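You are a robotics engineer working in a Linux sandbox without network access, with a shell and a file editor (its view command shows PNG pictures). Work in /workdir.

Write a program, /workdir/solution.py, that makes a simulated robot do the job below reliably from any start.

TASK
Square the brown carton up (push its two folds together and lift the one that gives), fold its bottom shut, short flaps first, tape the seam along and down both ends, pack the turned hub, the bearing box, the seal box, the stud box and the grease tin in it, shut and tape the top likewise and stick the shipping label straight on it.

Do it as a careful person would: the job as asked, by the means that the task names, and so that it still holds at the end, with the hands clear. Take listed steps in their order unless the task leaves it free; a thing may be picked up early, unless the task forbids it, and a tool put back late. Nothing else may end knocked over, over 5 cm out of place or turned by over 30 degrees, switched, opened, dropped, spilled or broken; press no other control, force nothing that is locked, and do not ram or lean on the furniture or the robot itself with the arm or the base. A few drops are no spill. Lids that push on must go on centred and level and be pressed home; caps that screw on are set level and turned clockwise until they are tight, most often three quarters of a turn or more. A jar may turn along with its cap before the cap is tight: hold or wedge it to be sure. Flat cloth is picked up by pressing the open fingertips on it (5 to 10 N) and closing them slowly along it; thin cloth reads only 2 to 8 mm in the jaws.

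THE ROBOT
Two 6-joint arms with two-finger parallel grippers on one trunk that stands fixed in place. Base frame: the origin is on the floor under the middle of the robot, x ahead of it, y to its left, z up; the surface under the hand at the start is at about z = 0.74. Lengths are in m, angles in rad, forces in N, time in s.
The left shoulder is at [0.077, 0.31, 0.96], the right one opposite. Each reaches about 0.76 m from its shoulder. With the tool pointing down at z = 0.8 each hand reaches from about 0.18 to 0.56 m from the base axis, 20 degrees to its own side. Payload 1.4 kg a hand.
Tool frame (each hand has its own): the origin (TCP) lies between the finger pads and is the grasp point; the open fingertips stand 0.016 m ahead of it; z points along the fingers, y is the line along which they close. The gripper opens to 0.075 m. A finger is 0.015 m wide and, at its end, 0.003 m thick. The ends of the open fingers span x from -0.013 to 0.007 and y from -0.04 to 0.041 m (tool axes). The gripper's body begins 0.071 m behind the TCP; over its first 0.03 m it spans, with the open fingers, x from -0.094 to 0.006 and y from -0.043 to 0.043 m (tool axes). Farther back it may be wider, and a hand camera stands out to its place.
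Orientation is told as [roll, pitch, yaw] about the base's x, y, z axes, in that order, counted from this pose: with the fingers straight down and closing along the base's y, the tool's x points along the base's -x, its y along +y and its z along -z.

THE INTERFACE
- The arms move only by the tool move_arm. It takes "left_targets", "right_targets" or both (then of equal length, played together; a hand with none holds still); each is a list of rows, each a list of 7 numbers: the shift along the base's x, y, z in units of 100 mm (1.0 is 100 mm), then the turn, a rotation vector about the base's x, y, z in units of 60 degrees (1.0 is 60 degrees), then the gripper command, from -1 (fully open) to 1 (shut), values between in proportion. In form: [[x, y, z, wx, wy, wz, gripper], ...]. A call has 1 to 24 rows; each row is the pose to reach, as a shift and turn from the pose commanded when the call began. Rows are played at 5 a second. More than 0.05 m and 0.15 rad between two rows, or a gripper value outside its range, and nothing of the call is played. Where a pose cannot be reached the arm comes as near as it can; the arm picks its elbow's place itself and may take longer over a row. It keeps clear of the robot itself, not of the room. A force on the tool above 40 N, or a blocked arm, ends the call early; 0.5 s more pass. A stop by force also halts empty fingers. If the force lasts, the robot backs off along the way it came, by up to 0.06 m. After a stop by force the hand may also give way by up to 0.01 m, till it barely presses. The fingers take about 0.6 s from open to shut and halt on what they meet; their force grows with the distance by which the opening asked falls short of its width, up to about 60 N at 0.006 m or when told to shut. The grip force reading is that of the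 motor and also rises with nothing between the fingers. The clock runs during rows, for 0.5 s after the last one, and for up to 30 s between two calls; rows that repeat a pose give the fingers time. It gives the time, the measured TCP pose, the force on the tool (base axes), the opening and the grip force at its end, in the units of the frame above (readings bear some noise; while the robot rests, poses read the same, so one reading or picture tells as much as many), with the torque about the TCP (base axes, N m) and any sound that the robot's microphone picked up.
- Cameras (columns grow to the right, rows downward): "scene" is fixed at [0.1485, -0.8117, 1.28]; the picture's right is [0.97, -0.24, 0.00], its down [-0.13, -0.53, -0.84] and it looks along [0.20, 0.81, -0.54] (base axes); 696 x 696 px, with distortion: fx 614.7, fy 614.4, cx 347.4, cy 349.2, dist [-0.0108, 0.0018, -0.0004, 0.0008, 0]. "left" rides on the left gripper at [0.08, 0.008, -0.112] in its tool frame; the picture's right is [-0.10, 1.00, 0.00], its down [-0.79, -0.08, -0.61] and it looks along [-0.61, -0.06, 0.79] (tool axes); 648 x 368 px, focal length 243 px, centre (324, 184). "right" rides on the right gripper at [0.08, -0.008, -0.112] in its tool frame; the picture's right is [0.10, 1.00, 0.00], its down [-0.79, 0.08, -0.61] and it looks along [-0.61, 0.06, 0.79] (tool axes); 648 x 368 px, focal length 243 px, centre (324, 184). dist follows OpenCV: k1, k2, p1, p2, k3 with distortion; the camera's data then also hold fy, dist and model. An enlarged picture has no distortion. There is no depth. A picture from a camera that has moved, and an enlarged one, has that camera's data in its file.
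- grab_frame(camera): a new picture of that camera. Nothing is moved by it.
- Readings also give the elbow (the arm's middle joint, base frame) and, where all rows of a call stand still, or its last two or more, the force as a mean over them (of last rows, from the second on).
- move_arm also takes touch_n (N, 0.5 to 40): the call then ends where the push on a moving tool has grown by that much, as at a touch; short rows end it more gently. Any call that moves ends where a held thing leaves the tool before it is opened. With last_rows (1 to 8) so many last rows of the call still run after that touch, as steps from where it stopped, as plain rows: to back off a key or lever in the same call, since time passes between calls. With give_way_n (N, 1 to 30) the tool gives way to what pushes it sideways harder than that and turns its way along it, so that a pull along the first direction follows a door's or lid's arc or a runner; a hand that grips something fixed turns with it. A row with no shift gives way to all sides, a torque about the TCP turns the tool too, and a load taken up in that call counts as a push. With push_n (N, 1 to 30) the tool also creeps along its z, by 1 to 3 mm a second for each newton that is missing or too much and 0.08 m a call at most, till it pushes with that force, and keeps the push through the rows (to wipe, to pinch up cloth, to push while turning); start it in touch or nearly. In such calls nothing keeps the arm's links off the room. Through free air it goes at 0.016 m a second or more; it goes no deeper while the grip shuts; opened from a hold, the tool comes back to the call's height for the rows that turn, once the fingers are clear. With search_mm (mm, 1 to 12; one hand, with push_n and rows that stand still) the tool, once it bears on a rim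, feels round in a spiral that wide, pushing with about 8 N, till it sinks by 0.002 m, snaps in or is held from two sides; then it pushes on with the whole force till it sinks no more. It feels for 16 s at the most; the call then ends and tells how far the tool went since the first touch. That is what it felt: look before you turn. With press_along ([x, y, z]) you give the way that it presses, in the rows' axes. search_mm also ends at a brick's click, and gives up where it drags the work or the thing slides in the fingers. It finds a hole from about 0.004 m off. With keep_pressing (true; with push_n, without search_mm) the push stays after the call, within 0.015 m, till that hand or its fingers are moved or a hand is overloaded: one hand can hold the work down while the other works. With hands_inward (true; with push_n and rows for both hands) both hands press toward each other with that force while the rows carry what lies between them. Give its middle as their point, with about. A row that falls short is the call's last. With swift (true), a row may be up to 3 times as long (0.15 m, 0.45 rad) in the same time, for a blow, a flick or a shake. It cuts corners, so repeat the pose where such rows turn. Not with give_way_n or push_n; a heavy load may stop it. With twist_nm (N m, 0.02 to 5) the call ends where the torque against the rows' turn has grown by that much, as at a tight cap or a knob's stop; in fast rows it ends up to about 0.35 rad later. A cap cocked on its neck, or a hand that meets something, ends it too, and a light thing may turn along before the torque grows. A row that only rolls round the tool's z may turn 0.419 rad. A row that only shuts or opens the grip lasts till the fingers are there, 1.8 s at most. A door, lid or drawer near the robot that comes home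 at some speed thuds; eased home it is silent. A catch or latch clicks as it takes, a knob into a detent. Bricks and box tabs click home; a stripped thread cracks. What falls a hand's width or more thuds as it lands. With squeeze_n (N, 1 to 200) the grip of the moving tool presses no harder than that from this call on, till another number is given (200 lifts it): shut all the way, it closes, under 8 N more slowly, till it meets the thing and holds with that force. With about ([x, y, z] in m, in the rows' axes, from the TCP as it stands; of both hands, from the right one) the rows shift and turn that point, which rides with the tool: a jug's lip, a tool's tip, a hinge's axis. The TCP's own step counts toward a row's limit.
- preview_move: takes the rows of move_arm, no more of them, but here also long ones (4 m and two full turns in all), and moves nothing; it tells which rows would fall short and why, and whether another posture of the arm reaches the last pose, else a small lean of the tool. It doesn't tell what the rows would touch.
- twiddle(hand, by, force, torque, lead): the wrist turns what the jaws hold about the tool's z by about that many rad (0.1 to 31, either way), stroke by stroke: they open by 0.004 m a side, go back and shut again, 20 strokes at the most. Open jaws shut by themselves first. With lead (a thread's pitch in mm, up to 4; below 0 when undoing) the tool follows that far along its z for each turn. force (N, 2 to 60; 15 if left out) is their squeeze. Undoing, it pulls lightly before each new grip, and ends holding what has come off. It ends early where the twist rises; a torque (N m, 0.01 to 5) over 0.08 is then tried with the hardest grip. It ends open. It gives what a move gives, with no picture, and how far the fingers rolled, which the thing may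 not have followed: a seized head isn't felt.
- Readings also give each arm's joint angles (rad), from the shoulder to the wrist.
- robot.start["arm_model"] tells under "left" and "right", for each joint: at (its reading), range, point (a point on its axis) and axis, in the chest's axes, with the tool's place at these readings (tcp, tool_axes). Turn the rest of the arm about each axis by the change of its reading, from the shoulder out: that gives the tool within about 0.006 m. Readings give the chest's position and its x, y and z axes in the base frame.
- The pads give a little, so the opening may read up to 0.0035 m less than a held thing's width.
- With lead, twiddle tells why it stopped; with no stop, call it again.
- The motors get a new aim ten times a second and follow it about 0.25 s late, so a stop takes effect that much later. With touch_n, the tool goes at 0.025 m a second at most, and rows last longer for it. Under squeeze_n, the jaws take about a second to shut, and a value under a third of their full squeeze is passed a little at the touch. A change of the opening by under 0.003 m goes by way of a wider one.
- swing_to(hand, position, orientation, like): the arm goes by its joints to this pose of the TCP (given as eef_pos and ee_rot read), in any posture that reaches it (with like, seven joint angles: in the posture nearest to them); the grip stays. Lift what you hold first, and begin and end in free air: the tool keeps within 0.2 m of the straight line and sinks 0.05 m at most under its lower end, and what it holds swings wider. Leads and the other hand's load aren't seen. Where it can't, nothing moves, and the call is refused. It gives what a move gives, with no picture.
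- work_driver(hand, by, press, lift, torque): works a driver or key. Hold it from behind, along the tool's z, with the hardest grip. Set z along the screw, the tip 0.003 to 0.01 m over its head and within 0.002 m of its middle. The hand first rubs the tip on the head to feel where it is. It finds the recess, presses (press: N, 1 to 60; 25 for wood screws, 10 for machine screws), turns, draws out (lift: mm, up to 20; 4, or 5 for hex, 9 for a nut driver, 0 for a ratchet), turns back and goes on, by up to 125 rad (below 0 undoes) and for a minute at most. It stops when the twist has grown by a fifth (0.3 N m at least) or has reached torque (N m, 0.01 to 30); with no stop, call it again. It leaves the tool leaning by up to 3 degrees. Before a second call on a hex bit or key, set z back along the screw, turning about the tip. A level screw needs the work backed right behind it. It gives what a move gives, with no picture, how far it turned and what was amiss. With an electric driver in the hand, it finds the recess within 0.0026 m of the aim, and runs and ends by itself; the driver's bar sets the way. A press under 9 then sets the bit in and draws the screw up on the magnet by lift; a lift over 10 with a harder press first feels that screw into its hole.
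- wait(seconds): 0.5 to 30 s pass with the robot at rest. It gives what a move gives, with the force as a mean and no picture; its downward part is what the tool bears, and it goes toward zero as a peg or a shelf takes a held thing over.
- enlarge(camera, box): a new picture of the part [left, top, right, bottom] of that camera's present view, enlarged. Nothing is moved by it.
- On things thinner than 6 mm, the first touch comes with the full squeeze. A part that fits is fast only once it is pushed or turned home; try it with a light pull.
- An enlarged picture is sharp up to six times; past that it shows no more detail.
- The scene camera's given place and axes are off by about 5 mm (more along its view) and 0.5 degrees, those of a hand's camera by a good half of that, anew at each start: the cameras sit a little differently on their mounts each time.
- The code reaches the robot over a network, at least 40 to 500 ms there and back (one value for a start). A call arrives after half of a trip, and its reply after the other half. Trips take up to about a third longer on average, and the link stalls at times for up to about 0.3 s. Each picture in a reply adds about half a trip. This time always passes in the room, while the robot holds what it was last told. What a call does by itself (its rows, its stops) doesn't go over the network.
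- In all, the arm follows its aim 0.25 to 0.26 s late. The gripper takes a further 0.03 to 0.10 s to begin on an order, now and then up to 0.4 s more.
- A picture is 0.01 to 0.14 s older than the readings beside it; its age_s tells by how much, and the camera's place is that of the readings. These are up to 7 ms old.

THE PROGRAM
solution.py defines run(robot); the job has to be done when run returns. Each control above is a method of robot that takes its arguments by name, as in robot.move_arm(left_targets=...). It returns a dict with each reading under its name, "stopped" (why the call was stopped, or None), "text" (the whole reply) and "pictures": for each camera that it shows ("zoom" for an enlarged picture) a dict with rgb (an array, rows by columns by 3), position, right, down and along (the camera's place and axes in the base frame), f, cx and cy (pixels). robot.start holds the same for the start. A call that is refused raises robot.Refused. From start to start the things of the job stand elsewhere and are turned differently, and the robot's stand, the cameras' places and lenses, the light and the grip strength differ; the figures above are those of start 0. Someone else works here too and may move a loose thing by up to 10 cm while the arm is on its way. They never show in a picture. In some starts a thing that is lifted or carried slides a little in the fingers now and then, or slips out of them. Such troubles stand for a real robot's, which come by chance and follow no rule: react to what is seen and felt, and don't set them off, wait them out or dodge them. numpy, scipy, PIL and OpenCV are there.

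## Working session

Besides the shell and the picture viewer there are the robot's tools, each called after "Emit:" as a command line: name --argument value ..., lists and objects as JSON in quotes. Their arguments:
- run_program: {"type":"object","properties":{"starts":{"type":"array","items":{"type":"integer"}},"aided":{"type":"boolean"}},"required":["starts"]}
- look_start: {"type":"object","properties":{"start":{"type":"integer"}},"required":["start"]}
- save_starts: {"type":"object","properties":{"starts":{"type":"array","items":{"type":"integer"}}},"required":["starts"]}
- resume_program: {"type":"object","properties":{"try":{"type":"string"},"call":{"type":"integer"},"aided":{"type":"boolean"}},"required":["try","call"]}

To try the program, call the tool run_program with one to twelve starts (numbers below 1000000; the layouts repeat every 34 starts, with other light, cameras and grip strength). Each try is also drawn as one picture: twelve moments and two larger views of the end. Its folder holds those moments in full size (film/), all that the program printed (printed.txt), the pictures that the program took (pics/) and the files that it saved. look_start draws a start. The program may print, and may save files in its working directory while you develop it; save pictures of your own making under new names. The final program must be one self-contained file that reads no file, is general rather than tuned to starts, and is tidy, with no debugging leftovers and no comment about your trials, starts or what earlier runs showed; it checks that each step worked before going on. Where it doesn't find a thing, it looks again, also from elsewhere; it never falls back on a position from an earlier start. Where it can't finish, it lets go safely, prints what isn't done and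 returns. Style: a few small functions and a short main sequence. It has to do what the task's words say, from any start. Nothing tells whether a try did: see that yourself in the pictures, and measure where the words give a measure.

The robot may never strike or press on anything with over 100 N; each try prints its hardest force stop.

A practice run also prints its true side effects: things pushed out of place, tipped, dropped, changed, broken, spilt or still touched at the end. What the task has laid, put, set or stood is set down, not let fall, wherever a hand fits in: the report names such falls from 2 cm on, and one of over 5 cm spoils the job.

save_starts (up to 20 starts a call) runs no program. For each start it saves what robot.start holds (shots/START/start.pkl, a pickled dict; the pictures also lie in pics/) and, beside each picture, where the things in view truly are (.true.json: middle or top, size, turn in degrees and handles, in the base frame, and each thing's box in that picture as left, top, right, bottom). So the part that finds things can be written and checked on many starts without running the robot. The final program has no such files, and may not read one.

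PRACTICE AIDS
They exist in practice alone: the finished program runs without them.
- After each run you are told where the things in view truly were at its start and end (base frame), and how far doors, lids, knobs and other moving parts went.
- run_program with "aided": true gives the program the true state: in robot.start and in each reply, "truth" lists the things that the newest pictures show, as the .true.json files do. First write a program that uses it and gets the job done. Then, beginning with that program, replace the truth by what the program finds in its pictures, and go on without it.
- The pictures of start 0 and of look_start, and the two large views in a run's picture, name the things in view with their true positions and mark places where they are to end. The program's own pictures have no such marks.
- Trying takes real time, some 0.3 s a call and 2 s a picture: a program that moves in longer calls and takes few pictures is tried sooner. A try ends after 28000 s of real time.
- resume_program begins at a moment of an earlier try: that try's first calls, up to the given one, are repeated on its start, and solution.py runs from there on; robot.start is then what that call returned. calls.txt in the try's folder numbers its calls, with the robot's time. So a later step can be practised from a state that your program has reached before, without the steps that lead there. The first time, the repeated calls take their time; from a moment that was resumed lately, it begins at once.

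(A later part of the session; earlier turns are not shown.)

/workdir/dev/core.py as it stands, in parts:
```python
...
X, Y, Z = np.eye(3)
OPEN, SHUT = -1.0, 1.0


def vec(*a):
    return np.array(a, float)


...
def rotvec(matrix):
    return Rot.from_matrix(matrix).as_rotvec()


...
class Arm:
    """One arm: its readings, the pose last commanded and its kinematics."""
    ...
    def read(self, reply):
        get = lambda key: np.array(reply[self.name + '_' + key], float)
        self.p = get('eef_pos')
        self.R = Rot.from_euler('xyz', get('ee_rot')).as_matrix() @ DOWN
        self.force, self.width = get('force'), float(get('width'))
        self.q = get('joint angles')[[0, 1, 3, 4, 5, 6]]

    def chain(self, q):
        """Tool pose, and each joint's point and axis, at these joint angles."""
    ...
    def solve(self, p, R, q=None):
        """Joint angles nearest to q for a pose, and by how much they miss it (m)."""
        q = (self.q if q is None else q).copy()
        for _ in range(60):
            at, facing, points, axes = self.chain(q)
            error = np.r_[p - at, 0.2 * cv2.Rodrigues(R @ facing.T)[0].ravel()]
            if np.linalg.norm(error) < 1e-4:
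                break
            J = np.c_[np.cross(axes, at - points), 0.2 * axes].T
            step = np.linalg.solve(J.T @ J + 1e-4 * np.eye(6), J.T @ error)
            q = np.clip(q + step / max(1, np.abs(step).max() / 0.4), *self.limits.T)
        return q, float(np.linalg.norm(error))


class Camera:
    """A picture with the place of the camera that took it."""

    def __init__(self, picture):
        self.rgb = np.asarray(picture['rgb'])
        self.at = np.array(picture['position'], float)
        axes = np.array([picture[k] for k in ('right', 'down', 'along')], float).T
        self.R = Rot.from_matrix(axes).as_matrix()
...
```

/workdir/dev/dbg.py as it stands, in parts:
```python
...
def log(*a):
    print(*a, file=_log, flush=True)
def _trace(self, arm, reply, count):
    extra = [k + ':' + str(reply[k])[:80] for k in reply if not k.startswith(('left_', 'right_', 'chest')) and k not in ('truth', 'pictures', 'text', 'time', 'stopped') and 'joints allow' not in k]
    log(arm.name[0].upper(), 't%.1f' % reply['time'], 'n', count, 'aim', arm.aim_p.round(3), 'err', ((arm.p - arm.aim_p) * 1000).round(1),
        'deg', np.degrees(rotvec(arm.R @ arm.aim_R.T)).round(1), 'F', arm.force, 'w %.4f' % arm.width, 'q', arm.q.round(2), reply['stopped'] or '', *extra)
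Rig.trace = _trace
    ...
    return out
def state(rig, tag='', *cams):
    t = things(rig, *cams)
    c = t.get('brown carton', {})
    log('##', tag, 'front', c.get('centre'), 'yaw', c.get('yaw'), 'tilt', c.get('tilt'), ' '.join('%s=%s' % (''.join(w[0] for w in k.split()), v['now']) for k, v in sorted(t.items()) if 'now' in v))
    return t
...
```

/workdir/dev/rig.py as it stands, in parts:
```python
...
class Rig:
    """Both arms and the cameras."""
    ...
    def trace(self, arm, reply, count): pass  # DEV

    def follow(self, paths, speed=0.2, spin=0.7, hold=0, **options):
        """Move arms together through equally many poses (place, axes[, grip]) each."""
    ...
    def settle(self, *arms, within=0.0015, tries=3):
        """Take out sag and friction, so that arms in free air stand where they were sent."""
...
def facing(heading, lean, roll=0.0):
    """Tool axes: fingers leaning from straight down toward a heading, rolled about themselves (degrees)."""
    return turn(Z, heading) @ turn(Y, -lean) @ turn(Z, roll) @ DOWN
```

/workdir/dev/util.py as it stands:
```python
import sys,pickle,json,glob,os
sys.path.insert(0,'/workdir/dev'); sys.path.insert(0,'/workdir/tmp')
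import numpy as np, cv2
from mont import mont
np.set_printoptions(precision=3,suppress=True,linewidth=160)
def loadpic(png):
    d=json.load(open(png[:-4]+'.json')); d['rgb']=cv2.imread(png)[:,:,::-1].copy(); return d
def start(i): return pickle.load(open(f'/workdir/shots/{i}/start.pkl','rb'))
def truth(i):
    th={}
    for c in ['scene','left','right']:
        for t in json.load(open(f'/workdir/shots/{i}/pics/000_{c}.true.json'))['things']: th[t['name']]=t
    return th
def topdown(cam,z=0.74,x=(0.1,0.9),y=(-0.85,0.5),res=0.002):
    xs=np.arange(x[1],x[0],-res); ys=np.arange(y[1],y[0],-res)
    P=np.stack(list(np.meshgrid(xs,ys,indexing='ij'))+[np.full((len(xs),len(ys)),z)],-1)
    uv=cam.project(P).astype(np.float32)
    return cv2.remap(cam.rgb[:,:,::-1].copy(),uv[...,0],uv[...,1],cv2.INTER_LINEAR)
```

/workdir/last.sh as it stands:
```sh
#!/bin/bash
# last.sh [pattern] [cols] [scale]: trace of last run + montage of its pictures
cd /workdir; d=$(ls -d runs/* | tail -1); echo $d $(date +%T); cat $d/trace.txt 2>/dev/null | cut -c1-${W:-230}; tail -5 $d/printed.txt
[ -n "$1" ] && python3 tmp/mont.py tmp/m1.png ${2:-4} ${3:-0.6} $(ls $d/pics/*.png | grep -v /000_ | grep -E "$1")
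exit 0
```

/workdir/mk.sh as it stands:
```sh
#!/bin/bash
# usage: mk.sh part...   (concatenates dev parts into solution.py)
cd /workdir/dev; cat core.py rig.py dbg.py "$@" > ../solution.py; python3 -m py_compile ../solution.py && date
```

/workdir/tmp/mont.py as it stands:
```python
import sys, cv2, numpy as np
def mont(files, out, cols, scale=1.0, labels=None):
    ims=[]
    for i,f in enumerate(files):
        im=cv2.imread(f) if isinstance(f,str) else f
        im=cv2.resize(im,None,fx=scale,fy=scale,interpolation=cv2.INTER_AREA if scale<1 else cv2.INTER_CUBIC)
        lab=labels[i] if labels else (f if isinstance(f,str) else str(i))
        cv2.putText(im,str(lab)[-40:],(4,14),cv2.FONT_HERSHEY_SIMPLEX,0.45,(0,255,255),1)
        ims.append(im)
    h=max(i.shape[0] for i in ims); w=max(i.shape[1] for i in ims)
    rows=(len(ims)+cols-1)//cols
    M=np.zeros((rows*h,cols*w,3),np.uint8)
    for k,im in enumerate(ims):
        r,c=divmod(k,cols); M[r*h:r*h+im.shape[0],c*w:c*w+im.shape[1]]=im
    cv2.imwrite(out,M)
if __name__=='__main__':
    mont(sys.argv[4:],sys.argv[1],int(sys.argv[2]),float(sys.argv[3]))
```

Emit:
run_program --starts '[7]' --aided true

```text
start 7: the program ran to its end; ended at 35 s after 44 calls; force stops 0; side effects: kit carton right is still touched; kit carton left is still touched; picture: runs/006_start7/film.png
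truly, at the start (base frame, m): brown carton middle [0.45, -0.125, 0.742], turned -90.0 degrees; turned hub middle [0.49, 0.199, 0.755], turned 74.0 degrees; brown carton inside top [0.41, -0.125, 0.818], turned -90.0 degrees; bearing box middle [0.346, 0.024, 0.75], turned 169.0 degrees; seal box middle [0.321, 0.172, 0.751], turned 34.0 degrees; stud box middle [0.478, 0.04, 0.754], turned -144.0 degrees; grease tin middle [0.338, 0.253, 0.753], turned -25.0 degrees; shipping label middle [0.568, 0.11, 0.815], turned -90.0 degrees; brown carton left bottom flap middle [0.37, -0.095, 0.748], turned to 0.0 degrees (shut 90.0, open 0.0); brown carton front bottom flap middle [0.366, -0.125, 0.742], turned to 0.0 degrees (shut 90.0, open 0.0); brown carton left wall middle [0.45, -0.095, 0.748], turned to 2.0 degrees (shut 90.0, open 0.0); brown carton back bottom flap middle [0.366, -0.275, 0.751], turned to 0.0 degrees (shut 90.0, open 0.0); brown carton right bottom flap middle [0.37, -0.305, 0.744], turned to -0.0 degrees (shut 90.0, open 0.0); brown carton back wall middle [0.45, -0.275, 0.751], turned to 178.0 degrees (shut 90.0, open 0.0); brown carton left top flap middle [0.53, -0.095, 0.748], turned to 0.0 degrees (shut 90.0, open 0.0); brown carton front top flap middle [0.534, -0.125, 0.742], turned to 0.0 degrees (shut 90.0, open 0.0)
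truly, at the end (base frame, m): brown carton middle [0.458, -0.063, 0.778], turned -92.0 degrees; turned hub middle [0.49, 0.199, 0.755], turned 74.0 degrees; brown carton inside top [0.419, -0.036, 0.85], turned -92.0 degrees; bearing box middle [0.347, 0.063, 0.75], turned 180.0 degrees; seal box middle [0.321, 0.172, 0.751], turned 34.0 degrees; stud box middle [0.504, 0.071, 0.754], turned -154.0 degrees; grease tin middle [0.338, 0.253, 0.753], turned -25.0 degrees; shipping label middle [0.568, 0.11, 0.815], turned -90.0 degrees; brown carton left wall middle [0.458, -0.033, 0.774], turned to 2.2 degrees (shut 90.0, open 0.0); brown carton right wall middle [0.453, -0.231, 0.843], turned to 2.2 degrees (shut 90.0, open 0.0); brown carton left top flap middle [0.538, -0.035, 0.774], turned to 0.0 degrees (shut 90.0, open 0.0); brown carton right bottom flap middle [0.373, -0.229, 0.843], turned to -0.0 degrees (shut 90.0, open 0.0); brown carton back wall middle [0.454, -0.2, 0.839], turned to 177.8 degrees (shut 90.0, open 0.0); brown carton left bottom flap middle [0.379, -0.031, 0.774], turned to 0.3 degrees (shut 90.0, open 0.0); brown carton right top flap middle [0.533, -0.233, 0.843], turned to -0.0 degrees (shut 90.0, open 0.0); brown carton front top flap middle [0.541, -0.065, 0.778], turned to 0.0 degrees (shut 90.0, open 0.0)
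truly, parts that move: brown carton left bottom flap turns from 90 (shut) to 0 (open) degrees: 0 at the start, 0 to 0.3 on the way, 0.3 at the end; brown carton front bottom flap turns from 90 (shut) to 0 (open) degrees: 0 at the start, 0 to 0 on the way, 0 at the end; brown carton left wall turns from 90 (shut) to 0 (open) degrees: 2 at the start, 2 to 2.2 on the way, 2.2 at the end; brown carton back bottom flap turns from 90 (shut) to 0 (open) degrees: 0 at the start, 0 to 0 on the way, 0 at the end; brown carton right bottom flap turns from 90 (shut) to 0 (open) degrees: -0 at the start, -0 to -0 on the way, -0 at the end; brown carton back wall turns from 90 (shut) to 0 (open) degrees: 178 at the start, 177.8 to 178 on the way, 177.8 at the end; brown carton left top flap turns from 90 (shut) to 0 (open) degrees: 0 at the start, 0 to 0 on the way, 0 at the end; brown carton front top flap turns from 90 (shut) to 0 (open) degrees: 0 at the start, 0 to 0 on the way, 0 at the end
```

```bash
cd /workdir; ./last.sh scene 4 0.6
```

```text
runs/006_start7 08:14:42
L t3.0 n 12 aim [0.445 0.002 0.779] err [-0.  -3.2  4.3] deg [-0.  -0.3 -0. ] F [-1.7  1.6  0.6] w 0.0002 q [ 0.64  0.75  1.65  0.24  1.41 -0.28] 
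R t3.0 n 12 aim [ 0.445 -0.403  0.78 ] err [ 1.2 -0.8  3.8] deg [-0.3 -0.  -0.3] F [-0.6 -0.5  0.5] w 0.0002 q [-0.29  0.6   1.86  0.44  1.32 -0.78] 
L t3.8 n 1 aim [0.445 0.002 0.779] err [0.1 0.1 0.5] deg [-0.2  0.1  0.1] F [-0.3  0.1  0.1] w 0.0002 q [ 0.63  0.75  1.66  0.23  1.4  -0.29] 
R t3.8 n 1 aim [ 0.445 -0.403  0.78 ] err [0.3 0.3 0.2] deg [ 0.2 -0.1  0.2] F [ 1.9 -1.4 -0.8] w 0.0002 q [-0.29  0.61  1.86  0.43  1.31 -0.78] 
L t4.8 n 1 aim [0.445 0.002 0.774] err [0.5 0.3 0.6] deg [-0.1 -0.   0.2] F [-0.5 -0.2  0.5] w 0.0002 q [ 0.63  0.76  1.66  0.22  1.4  -0.29] 
R t4.8 n 1 aim [ 0.445 -0.403  0.775] err [-0.2  0.6 -0.3] deg [0.2 0.  0.3] F [-2.1  0.7  1.1] w 0.0002 q [-0.29  0.62  1.87  0.41  1.32 -0.78] 
tips [array([ 0.451, -0.005,  0.761]), array([ 0.45 , -0.399,  0.76 ])]
L t5.5 n 1 aim [0.445 0.002 0.769] err [-0.4 -0.2 -0.2] deg [-0.   0.1  0.1] F [ 1.2 -1.  -0.5] w 0.0002 q [ 0.63  0.78  1.66  0.2   1.41 -0.29] 
R t5.5 n 1 aim [ 0.445 -0.403  0.77 ] err [-0.9  0.8 -1.9] deg [0.2 0.1 0.3] F [-0.5 -0.1  0.3] w 0.0002 q [-0.29  0.63  1.87  0.39  1.32 -0.78] 
tips [array([ 0.45 , -0.005,  0.755]), array([ 0.449, -0.399,  0.753])]
L t6.4 n 1 aim [0.445 0.002 0.764] err [1.2 1.  0.8] deg [-0.2 -0.1  0.2] F [-3.3  0.8  2.8] w 0.0002 q [ 0.62  0.78  1.67  0.18  1.4  -0.29] 
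R t6.4 n 1 aim [ 0.445 -0.403  0.765] err [ 0.1  0.7 -1.8] deg [ 0.2 -0.   0.3] F [-0.3 -1.1  1.1] w 0.0002 q [-0.29  0.65  1.87  0.38  1.32 -0.78] 
tips [array([ 0.451, -0.004,  0.751]), array([ 0.45 , -0.399,  0.748])]
L t7.2 n 1 aim [0.445 0.002 0.759] err [1.  0.1 4. ] deg [-0.4 -0.1  0.1] F [-1.4  0.6  5. ] w 0.0002 q [ 0.62  0.79  1.67  0.18  1.4  -0.29] 
R t7.2 n 1 aim [ 0.445 -0.403  0.76 ] err [-0.4  0.6 -2. ] deg [0.2 0.1 0.3] F [-1.8  1.   0.7] w 0.0002 q [-0.29  0.66  1.88  0.36  1.32 -0.78] 
tips [array([ 0.451, -0.005,  0.749]), array([ 0.45 , -0.399,  0.743])]
L t8.0 n 1 aim [0.445 0.002 0.754] err [1.1 0.  8.6] deg [-0.4 -0.1  0.1] F [-1.5  1.   5.5] w 0.0002 q [ 0.62  0.79  1.67  0.18  1.4  -0.29] 
R t8.0 n 1 aim [ 0.445 -0.403  0.755] err [0.  0.5 1.4] deg [0.3 0.  0.3] F [-2.4  2.3  4.8] w 0.0002 q [-0.29  0.66  1.88  0.36  1.31 -0.78] 
tips [array([ 0.451, -0.005,  0.749]), array([ 0.45 , -0.399,  0.741])]
L t8.8 n 1 aim [0.445 0.002 0.749] err [ 1.  -0.2 13.3] deg [-0.4 -0.1  0.1] F [-3.5  1.2  9.5] w 0.0002 q [ 0.63  0.79  1.67  0.18  1.4  -0.29] 
R t8.8 n 1 aim [ 0.445 -0.403  0.75 ] err [0.3 1.4 6.2] deg [0.3 0.  0.4] F [-1.1  0.2  4.6] w 0.0002 q [-0.29  0.66  1.88  0.36  1.31 -0.78] 
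tips [array([ 0.451, -0.005,  0.748]), array([ 0.45 , -0.399,  0.741])]
L t9.5 n 1 aim [0.445 0.002 0.744] err [ 0.7 -0.4 17.8] deg [-0.4 -0.1  0. ] F [-3.5  3.6  9.7] w 0.0002 q [ 0.63  0.79  1.67  0.17  1.4  -0.29] 
R t9.5 n 1 aim [ 0.445 -0.403  0.745] err [ 0.   0.  10.6] deg [0.4 0.  0.2] F [-5.3  1.6 10.2] w 0.0002 q [-0.29  0.67  1.88  0.36  1.31 -0.79] 
tips [array([ 0.451, -0.005,  0.748]), array([ 0.45 , -0.4  ,  0.741])]
L t10.3 n 1 aim [0.445 0.002 0.751] err [ 1.1  0.2 11.6] deg [-0.5 -0.1  0.1] F [-3.3  0.5  6.3] w 0.0002 q [ 0.62  0.79  1.67  0.18  1.4  -0.29] 
R t10.3 n 1 aim [ 0.445 -0.403  0.752] err [0.1 0.  4.5] deg [0.4 0.  0.2] F [-1.7  1.3  6.5] w 0.0002 q [-0.29  0.66  1.88  0.36  1.31 -0.79] 
## down front [0.45, -0.125, 0.742] yaw -90.0 tilt 0 bbf=0.0 bw=178.0 lbf=0.0 ltf=0.0 lw=2.0 rbf=-0.0 rtf=-0.0 rw=2.0
L t11.4 n 2 aim [ 0.445 -0.01   0.751] err [-0.3  9.2 11.2] deg [0.4 1.  0.5] F [-3.4  4.6  8.9] w 0.0002 q [ 0.63  0.81  1.63  0.22  1.41 -0.28] 
R t12.4 n 2 aim [ 0.445 -0.395  0.752] err [ 0.7 -5.2  4.5] deg [ 0.1 -0.1 -0.1] F [-0.8 -1.5  6.7] w 0.0002 q [-0.28  0.66  1.88  0.35  1.32 -0.77] 
## push front [0.45, -0.125, 0.742] yaw -90.0 tilt 0 bbf=0.0 bw=178.0 lbf=0.0 ltf=0.0 lw=2.0 rbf=-0.0 rtf=-0.0 rw=2.0
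R t13.6 n 2 aim [ 0.445 -0.387  0.752] err [  0.6 -12.1   4.3] deg [-1.8 -0.1 -0.6] F [-1.9 -2.6  6.4] w 0.0002 q [-0.26  0.65  1.9   0.33  1.36 -0.76] 
## push front [0.45, -0.125, 0.742] yaw -90.0 tilt 0 bbf=0.0 bw=178.0 lbf=0.0 ltf=0.0 lw=2.0 rbf=-0.0 rtf=-0.0 rw=2.0
R t14.7 n 2 aim [ 0.445 -0.379  0.752] err [  0.9 -19.    4.4] deg [-3.2 -0.1 -0.8] F [-2.2 -4.1  6.6] w 0.0002 q [-0.25  0.65  1.91  0.31  1.39 -0.74] 
## push front [0.45, -0.125, 0.742] yaw -90.0 tilt 0 bbf=0.0 bw=178.0 lbf=0.0 ltf=0.0 lw=2.0 rbf=-0.0 rtf=-0.0 rw=2.0
R t15.9 n 2 aim [ 0.445 -0.371  0.752] err [  0.8 -25.8   4.5] deg [-4.5 -0.1 -1.3] F [-3.3 -4.5  5. ] w 0.0002 q [-0.24  0.64  1.92  0.3   1.41 -0.73] 
## push front [0.45, -0.125, 0.742] yaw -90.0 tilt 0 bbf=0.0 bw=178.0 lbf=0.0 ltf=0.0 lw=2.0 rbf=-0.0 rtf=-0.0 rw=2.0
R t17.0 n 2 aim [ 0.445 -0.363  0.752] err [  1.8 -30.    4.4] deg [-5.6 -0.2 -1.6] F [-2.2 -5.   5. ] w 0.0002 q [-0.22  0.64  1.93  0.29  1.44 -0.71] 
## push front [0.45, -0.125, 0.742] yaw -90.0 tilt 0 bbf=0.0 bw=178.0 lbf=0.0 ltf=0.0 lw=2.0 rbf=-0.0 rtf=-0.0 rw=2.0
R t18.3 n 3 aim [ 0.445 -0.361  0.775] err [-2.2 -8.2 -6.5] deg [-1.9  0.3 -0.2] F [ 0.1 -1.3 -0.5] w 0.0002 q [-0.19  0.6   1.94  0.34  1.38 -0.69] 
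## arc10 front [0.449, -0.108, 0.745] yaw -91.0 tilt 2 bbf=0.0 bw=178.0 fbf=0.0 lbf=0.0 ltf=0.0 lw=2.0 rbf=-0.0 rtf=-0.0 rw=2.0
R t19.6 n 3 aim [ 0.445 -0.354  0.798] err [ -2.6 -12.1  -6.2] deg [-1.9  0.2 -0.5] F [-0.2 -2.1 -1.5] w 0.0002 q [-0.18  0.54  1.92  0.41  1.38 -0.68] 
## arc20 front [0.449, -0.107, 0.751] yaw -91.0 tilt 5 bbf=0.0 bw=178.0 fbf=0.0 lbf=0.0 ltf=0.0 lw=2.0 rbf=-0.0 rtf=-0.0 rw=2.0
R t21.1 n 4 aim [ 0.445 -0.338  0.829] err [  2.6 -20.8  -4.4] deg [-3.8 -0.7 -1.2] F [ 0.3 -4.5 -0.3] w 0.0002 q [-0.15  0.46  1.88  0.49  1.42 -0.64] 
## arc35 front [0.451, -0.105, 0.761] yaw -90.0 tilt 10 bbf=0.0 bw=178.0 lbf=0.0 ltf=0.0 lw=2.0 rbf=-0.0 rtf=-0.0 rw=2.0
R t22.6 n 4 aim [ 0.445 -0.313  0.855] err [  4.1 -32.2  -1.6] deg [-6.1 -1.7 -2.2] F [-0.5 -6.4  0. ] w 0.0002 q [-0.09  0.39  1.86  0.56  1.48 -0.58] 
## arc50 front [0.452, -0.099, 0.769] yaw -90.0 tilt 15 bbf=0.0 bw=178.0 lbf=0.0 ltf=0.0 lw=2.0 rbf=-0.0 rtf=-0.0 rw=2.0
R t24.1 n 4 aim [ 0.445 -0.283  0.874] err [  9.6 -43.7   2.9] deg [-8.5 -2.5 -3.4] F [ 1.3 -9.5  2.1] w 0.0002 q [-0.02  0.36  1.82  0.61  1.55 -0.51] 
## arc65 front [0.455, -0.088, 0.776] yaw -89.0 tilt 19 bw=177.9 ftf=0.0 lbf=0.0 ltf=0.0 lw=2.1 rbf=-0.0 rtf=-0.0 rw=2.1
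R t25.6 n 4 aim [ 0.445 -0.249  0.885] err [ 12.3 -60.4   6. ] deg [-11.4  -3.3  -4.8] F [ -1.6 -12.3   3.9] w 0.0002 q [ 0.05  0.35  1.78  0.65  1.63 -0.44] 
## arc80 front [0.459, -0.077, 0.78] yaw -89.0 tilt 22 bw=177.9 ftf=0.0 lbf=0.2 ltf=0.0 lw=2.1 rbf=-0.0 rtf=-0.0 rw=2.1
R t26.9 n 3 aim [ 0.445 -0.225  0.887] err [ 15.5 -73.3  11.1] deg [-14.2  -4.4  -6.2] F [  0.2 -13.5   5.5] w 0.0002 q [ 0.1   0.35  1.76  0.66  1.71 -0.38] 
## arc90 front [0.461, -0.07, 0.782] yaw -89.0 tilt 23 bw=177.9 ftf=0.0 lbf=0.2 ltf=0.0 lw=2.2 rbf=-0.0 rtf=-0.0 rw=2.2
R t28.2 n 3 aim [ 0.445 -0.201  0.885] err [ 18.  -84.7  20.2] deg [-16.5  -5.7  -7.4] F [  0.8 -17.3   7.8] w 0.0002 q [ 0.15  0.35  1.74  0.67  1.77 -0.33] 
## arc100 front [0.463, -0.061, 0.784] yaw -89.0 tilt 24 bw=177.8 ftf=0.0 lbf=0.2 ltf=0.0 lw=2.2 rbf=-0.0 rtf=-0.0 rw=2.2
R t30.7 n 9 aim [ 0.445 -0.281  0.885] err [  4.1 -21.8   0.4] deg [-5.  -1.3 -1.7] F [ 0.6 -4.7  0.8] w 0.0002 q [ 0.01  0.35  1.8   0.67  1.5  -0.48] 
## release front [0.458, -0.063, 0.778] yaw -91.0 tilt 21 bw=177.8 ftf=0.0 lbf=0.3 ltf=0.0 lw=2.2 rbf=-0.0 rtf=-0.0 rw=2.2
## later front [0.458, -0.063, 0.778] yaw -92.0 tilt 20 bw=177.8 ftf=0.0 lbf=0.3 ltf=0.0 lw=2.2 rbf=-0.0 rtf=-0.0 rw=2.2
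```

View /workdir/tmp/m1.png

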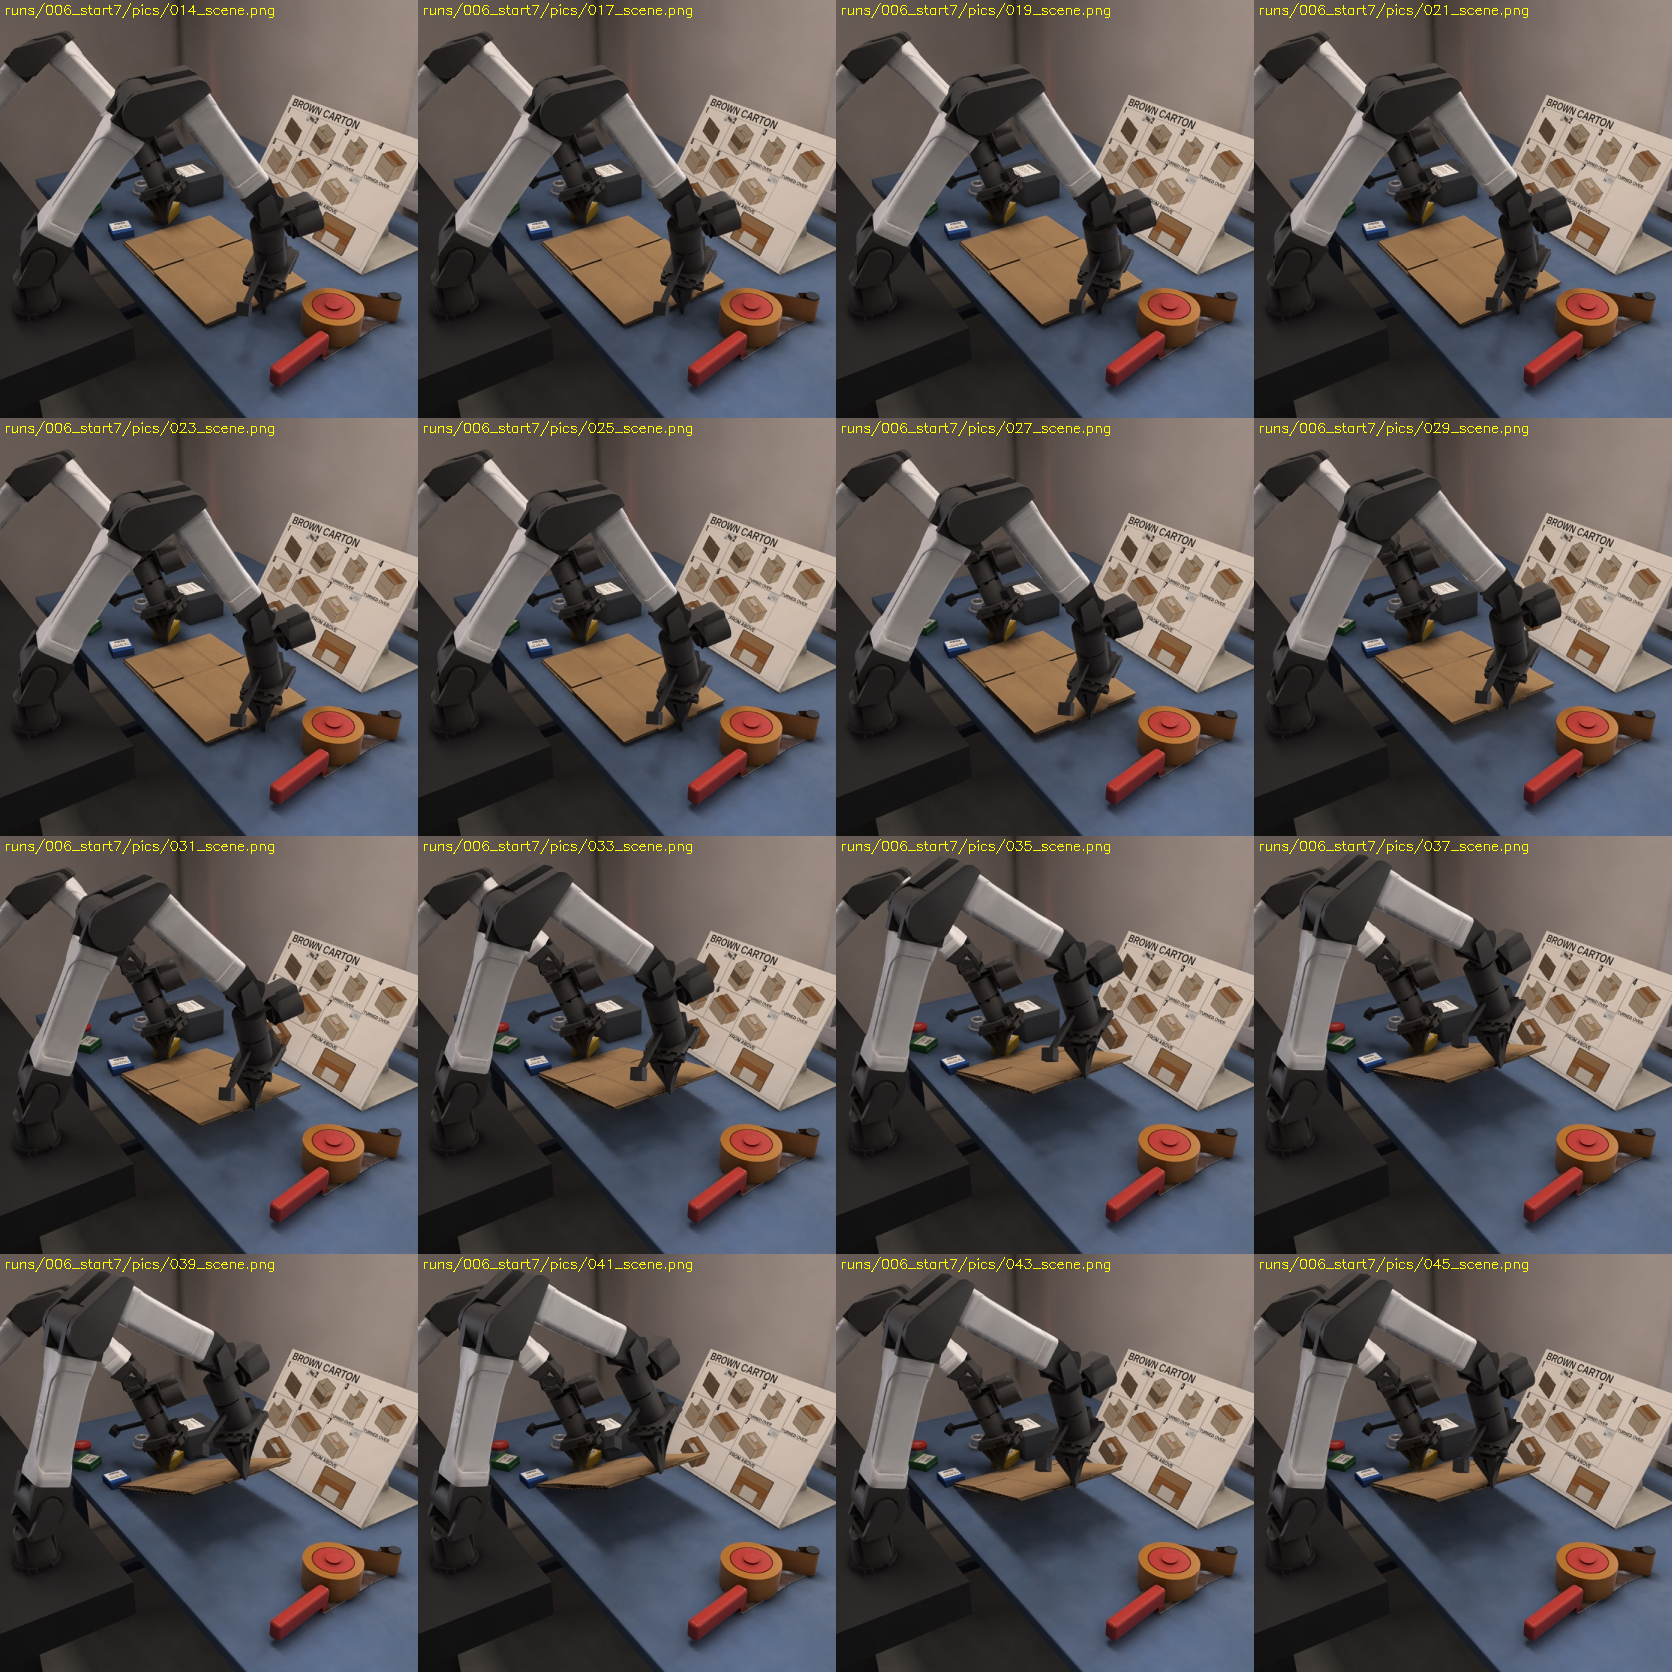

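```bash
cd /workdir; cat > tmp/t.py <<'EOF'
import sys,re; sys.path.insert(0,'dev')
from util import *
exec(open('dev/core.py').read()+open('dev/rig.py').read())
s=start(7); A={'L':Arm('left',s),'R':Arm('right',s)}
RR={'L':facing(-55,30),'R':facing(30,20)}
for line in open('runs/006_start7/trace.txt'):
    if line[0] not in 'LR': continue
    v=[np.array(x.split(),float) for x in re.findall(r'\[([^\]]*)\]',line)]
    a=A[line[0]]; aim,err,deg,F,q=v
    if np.linalg.norm(F)<7: continue
    qa,_=a.solve(aim,RR[line[0]],q); qm,_=a.solve(aim+err/1000,Rot.from_rotvec(np.radians(deg)).as_matrix()@RR[line[0]],q)
    p,R,pts,ax=a.chain(qm); J=np.cross(ax,p+0.014*R[:,2]-pts)
    print(line[:8],F,'dq',qa-qm,'tau',-J@F,'k',(-J@F/(qa-qm)).round(0))
EOF
python3 tmp/t.py
python3 - <<'EOF'
import sys; sys.path.insert(0,'/workdir/dev')
from util import *; from core import *
c=Camera(loadpic('/workdir/runs/006_start7/pics/000_right.png'))
a=topdown(c,0.751,x=(0.3,0.6),y=(-0.42,0.02),res=0.0005)
import glob
fs=sorted(glob.glob('/workdir/runs/006_start7/pics/00[1-9]*t.png'))
mont([a]+fs,'/workdir/tmp/m1.png',2,1)
EOF
```

```text
L t8.8 n [-3.5  1.2  9.5] dq [ 0.003  0.031  0.003 -0.029  0.004 -0.002] tau [-0.597  3.764  1.323 -0.041  0.373 -0.097] k [-236.  120.  466.    1.   84.   62.]
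L t9.5 n [-3.5  3.6  9.7] dq [ 0.002  0.043  0.003 -0.041  0.005 -0.001] tau [ 0.338  3.56   0.82  -0.365  0.04  -0.036] k [177.  83. 246.   9.   8.  66.]
R t9.5 n [-5.3  1.6 10.2] dq [ 0.003  0.026  0.009 -0.038  0.008  0.005] tau [-0.089  2.689 -0.125 -1.1    0.181 -0.181] k [-29. 104. -15.  29.  22. -37.]
L t10.3  [-3.3  0.5  6.3] dq [ 0.004  0.028  0.    -0.022  0.006 -0.001] tau [-0.808  2.366  0.633 -0.176  0.401 -0.107] k [-206.   84. 7735.    8.   63.  104.]
L t11.4  [-3.4  4.6  8.9] dq [ 0.017  0.034 -0.004 -0.049  0.008  0.005] tau [ 0.745  3.077  0.384 -0.617 -0.126 -0.008] k [ 44.  91. -89.  13. -15.  -2.]
R t13.6  [-1.9 -2.6  6.4] dq [ 0.016  0.007  0.01  -0.01  -0.027  0.014] tau [ 1.199  2.194  0.926 -0.067 -0.492  0.067] k [ 73. 305.  94.   6.  18.   5.]
R t14.7  [-2.2 -4.1  6.6] dq [ 0.023  0.006  0.013 -0.008 -0.05   0.023] tau [ 1.812  2.281  0.996 -0.037 -0.798  0.124] k [ 79. 396.  77.   4.  16.   5.]
R t15.9  [-3.3 -4.5  5. ] dq [ 0.03   0.005  0.014 -0.005 -0.071  0.028] tau [ 2.071  1.445  0.201 -0.352 -0.943  0.119] k [ 68. 274.  15.  69.  13.   4.]
R t17.0  [-2.2 -5.   5. ] dq [ 0.032  0.003  0.015 -0.001 -0.09   0.031] tau [ 2.159  1.681  0.67  -0.065 -1.     0.166] k [ 67. 500.  44.  79.  11.   5.]
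R t24.1  [ 1.3 -9.5  2.1] dq [ 0.046  0.002 -0.001  0.039 -0.145  0.036] tau [ 3.76   0.943  1.12   0.489 -1.737  0.409] k [   81.   505. -1107.    12.    12.    11.]
R t25.6  [ -1.6 -12.3   3.9] dq [ 0.067  0.008 -0.002  0.034 -0.197  0.052] tau [ 4.966  1.308  0.413 -0.345 -2.314  0.484] k [  74.  172. -185.  -10.   12.    9.]
R t26.9  [  0.2 -13.5   5.5] dq [ 0.078  0.016 -0.002  0.028 -0.251  0.059] tau [ 5.478  2.024  1.242  0.005 -2.598  0.59 ] k [  70.  123. -581.    0.   10.   10.]
R t28.2  [  0.8 -17.3   7.8] dq [ 0.087  0.036 -0.001  0.01  -0.297  0.066] tau [ 7.078  2.884  1.725 -0.034 -3.39   0.785] k [   81.    81. -2203.    -3.    11.    12.]
```

View /workdir/tmp/m1.png

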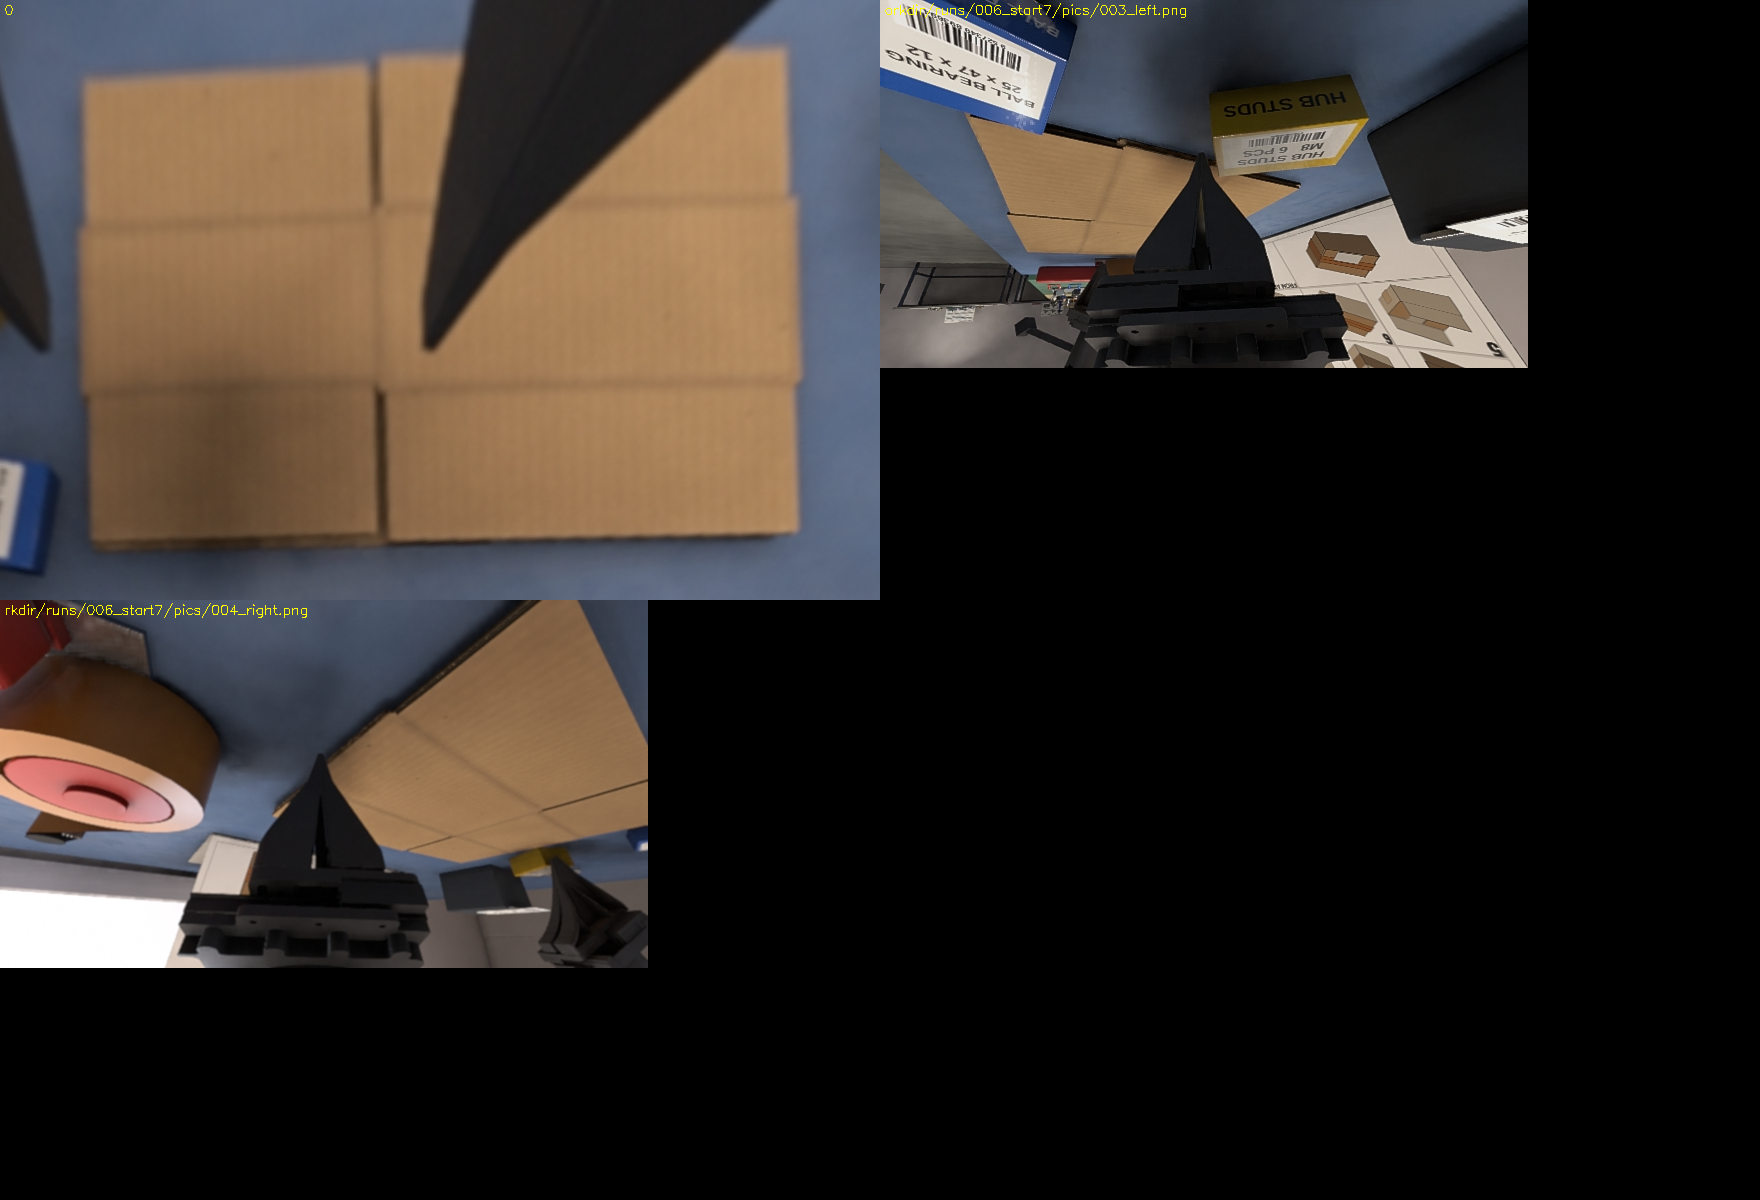

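```bash
cd /workdir; python3 - <<'EOF'
s=open('dev/core.py').read()
s=s.replace('''        return q, float(np.linalg.norm(error))
''','''        return q, float(np.linalg.norm(error))

    def bearing(self, p, R, force, at=None):
        """The pose to command so that the soft joints, standing at (p, R), push with this force."""
        q = self.solve(p, R)[0]
        here, facing, points, axes = self.chain(q)
        torque = np.cross(axes, (p if at is None else at) - points) @ force
        there, turned = self.chain(np.clip(q + torque / STIFFNESS, *self.limits.T))[:2]
        return p + there - here, turned @ facing.T @ R
''').replace("OPEN, SHUT = -1.0, 1.0\n","OPEN, SHUT = -1.0, 1.0\nSTIFFNESS = np.array([80.0, 80.0, 80.0, 10.0, 10.0, 10.0])\n")
open('dev/core.py','w').write(s)
s=open('dev/dbg.py').read()
s=s.replace("""    log(arm.name[0].upper(), 't%.1f' % reply['time'], 'n', count, 'aim', arm.aim_p.round(3), 'err', ((arm.p - arm.aim_p) * 1000).round(1),
        'deg', np.degrees(rotvec(arm.R @ arm.aim_R.T)).round(1), 'F', arm.force, 'w %.4f' % arm.width, 'q', arm.q.round(2), reply['stopped'] or '', *extra)""",
"""    f = lambda v, k=1: ','.join('%d' % round(x * k) for x in v)
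    log(arm.name[0].upper(), 't%.0f' % reply['time'], 'p', f(arm.p, 1000), 'e', f(arm.p - arm.aim_p, 1000),
        'd', f(np.degrees(rotvec(arm.R @ arm.aim_R.T))), 'F', f(arm.force), 'w%.1f' % (1000 * arm.width), reply['stopped'] or '', *extra)""")
s=s.replace("log('##', tag, 'front'","log('##', last_pic(), tag, 'front'").replace("def state(","def last_pic():\n    import glob\n    return os.path.basename(max(glob.glob('pics/*.png') or ['-']))[:3]\ndef state(")
open('dev/dbg.py','w').write(s)
EOF
cat > dev/e.py <<'EOF'
def tip(p,R): return p-0.016*R[:,2]
def run(robot):
    rig=Rig(robot); L,Rr=rig.left,rig.right
    RL=facing(-70,35); RR=facing(60,25)
    pl=vec(0.44,-0.010,0.748); pr=vec(0.44,-0.395,0.741)
    rig.follow({L:[(tip(pl+Z*0.12,RL),RL,SHUT),(tip(pl+Z*0.01,RL),RL)],Rr:[(tip(pr+Z*0.12,RR),RR,SHUT),(tip(pr+Z*0.01,RR),RR)]})
    rig.settle(L,Rr)
    def both(fl,fr,dl=0,dr=0):
        rig.follow({L:[L.bearing(tip(pl+dl,RL),RL,fl,pl+dl)],Rr:[Rr.bearing(tip(pr+dr,RR),RR,fr,pr+dr)]},speed=0.05,spin=0.2)
    both(-3*Z,-3*Z)
    for f in (5,10,15,20,25,30,35):
        both(-f*Y-3*Z,f*Y-1*Z,-0.005*Y,0.01*Y)
        t=state(rig,'f%d'%f)
        if t.get('left wall',{}).get('now',0)>8: break
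    for f in (1,3):
        both(-35*Y-3*Z,35*Y+f*Z,-0.005*Y,0.01*Y)
        t=state(rig,'f%d'%f)
        if t.get('left wall',{}).get('now',0)>8: break
EOF
./mk.sh e.py
```

```text
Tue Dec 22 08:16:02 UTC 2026
```

Emit:
run_program --starts '[7]' --aided true

```text
start 7: the program ran to its end; ended at 21 s after 21 calls; force stops 0; side effects: none; picture: runs/007_start7/film.png
truly, at the start (base frame, m): brown carton middle [0.45, -0.125, 0.742], turned -90.0 degrees; turned hub middle [0.49, 0.199, 0.755], turned 74.0 degrees; brown carton inside top [0.41, -0.125, 0.818], turned -90.0 degrees; bearing box middle [0.346, 0.024, 0.75], turned 169.0 degrees; seal box middle [0.321, 0.172, 0.751], turned 34.0 degrees; stud box middle [0.478, 0.04, 0.754], turned -144.0 degrees; grease tin middle [0.338, 0.253, 0.753], turned -25.0 degrees; shipping label middle [0.568, 0.11, 0.815], turned -90.0 degrees; brown carton left bottom flap middle [0.37, -0.095, 0.748], turned to 0.0 degrees (shut 90.0, open 0.0); brown carton front bottom flap middle [0.366, -0.125, 0.742], turned to 0.0 degrees (shut 90.0, open 0.0); brown carton left wall middle [0.45, -0.095, 0.748], turned to 2.0 degrees (shut 90.0, open 0.0); brown carton back bottom flap middle [0.366, -0.275, 0.751], turned to 0.0 degrees (shut 90.0, open 0.0); brown carton right bottom flap middle [0.37, -0.305, 0.744], turned to -0.0 degrees (shut 90.0, open 0.0); brown carton back wall middle [0.45, -0.275, 0.751], turned to 178.0 degrees (shut 90.0, open 0.0); brown carton left top flap middle [0.53, -0.095, 0.748], turned to 0.0 degrees (shut 90.0, open 0.0); brown carton front top flap middle [0.534, -0.125, 0.742], turned to 0.0 degrees (shut 90.0, open 0.0)
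truly, at the end (base frame, m): brown carton middle [0.442, -0.06, 0.742], turned -91.0 degrees; turned hub middle [0.49, 0.199, 0.755], turned 74.0 degrees; brown carton inside top [0.403, -0.06, 0.819], turned -91.0 degrees; bearing box middle [0.337, 0.07, 0.75], turned 179.0 degrees; seal box middle [0.321, 0.172, 0.751], turned 34.0 degrees; stud box middle [0.482, 0.071, 0.754], turned -171.0 degrees; grease tin middle [0.338, 0.253, 0.753], turned -25.0 degrees; shipping label middle [0.568, 0.11, 0.815], turned -90.0 degrees; brown carton back bottom flap middle [0.355, -0.208, 0.751], turned to 0.0 degrees (shut 90.0, open 0.0); brown carton right bottom flap middle [0.358, -0.239, 0.744], turned to -0.0 degrees (shut 90.0, open 0.0); brown carton back wall middle [0.439, -0.21, 0.751], turned to 178.0 degrees (shut 90.0, open 0.0); brown carton right wall middle [0.438, -0.241, 0.744], turned to 2.0 degrees (shut 90.0, open 0.0); brown carton front bottom flap middle [0.359, -0.058, 0.742], turned to 0.1 degrees (shut 90.0, open 0.0); brown carton back top flap middle [0.523, -0.212, 0.751], turned to 0.0 degrees (shut 90.0, open 0.0); brown carton right top flap middle [0.518, -0.242, 0.744], turned to -0.0 degrees (shut 90.0, open 0.0); brown carton left bottom flap middle [0.363, -0.028, 0.748], turned to 0.0 degrees (shut 90.0, open 0.0)
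truly, parts that move: brown carton left bottom flap turns from 90 (shut) to 0 (open) degrees: 0 at the start, 0 to 0 on the way, 0 at the end; brown carton front bottom flap turns from 90 (shut) to 0 (open) degrees: 0 at the start, 0 to 0.1 on the way, 0.1 at the end; brown carton left wall turns from 90 (shut) to 0 (open) degrees: 2 at the start, 2 to 2 on the way, 2 at the end; brown carton back bottom flap turns from 90 (shut) to 0 (open) degrees: 0 at the start, 0 to 0 on the way, 0 at the end; brown carton right bottom flap turns from 90 (shut) to 0 (open) degrees: -0 at the start, -0 to -0 on the way, -0 at the end; brown carton back wall turns from 90 (shut) to 0 (open) degrees: 178 at the start, 178 to 178 on the way, 178 at the end; brown carton left top flap turns from 90 (shut) to 0 (open) degrees: 0 at the start, 0 to 0 on the way, 0 at the end; brown carton front top flap turns from 90 (shut) to 0 (open) degrees: 0 at the start, 0 to 0 on the way, 0 at the end
```

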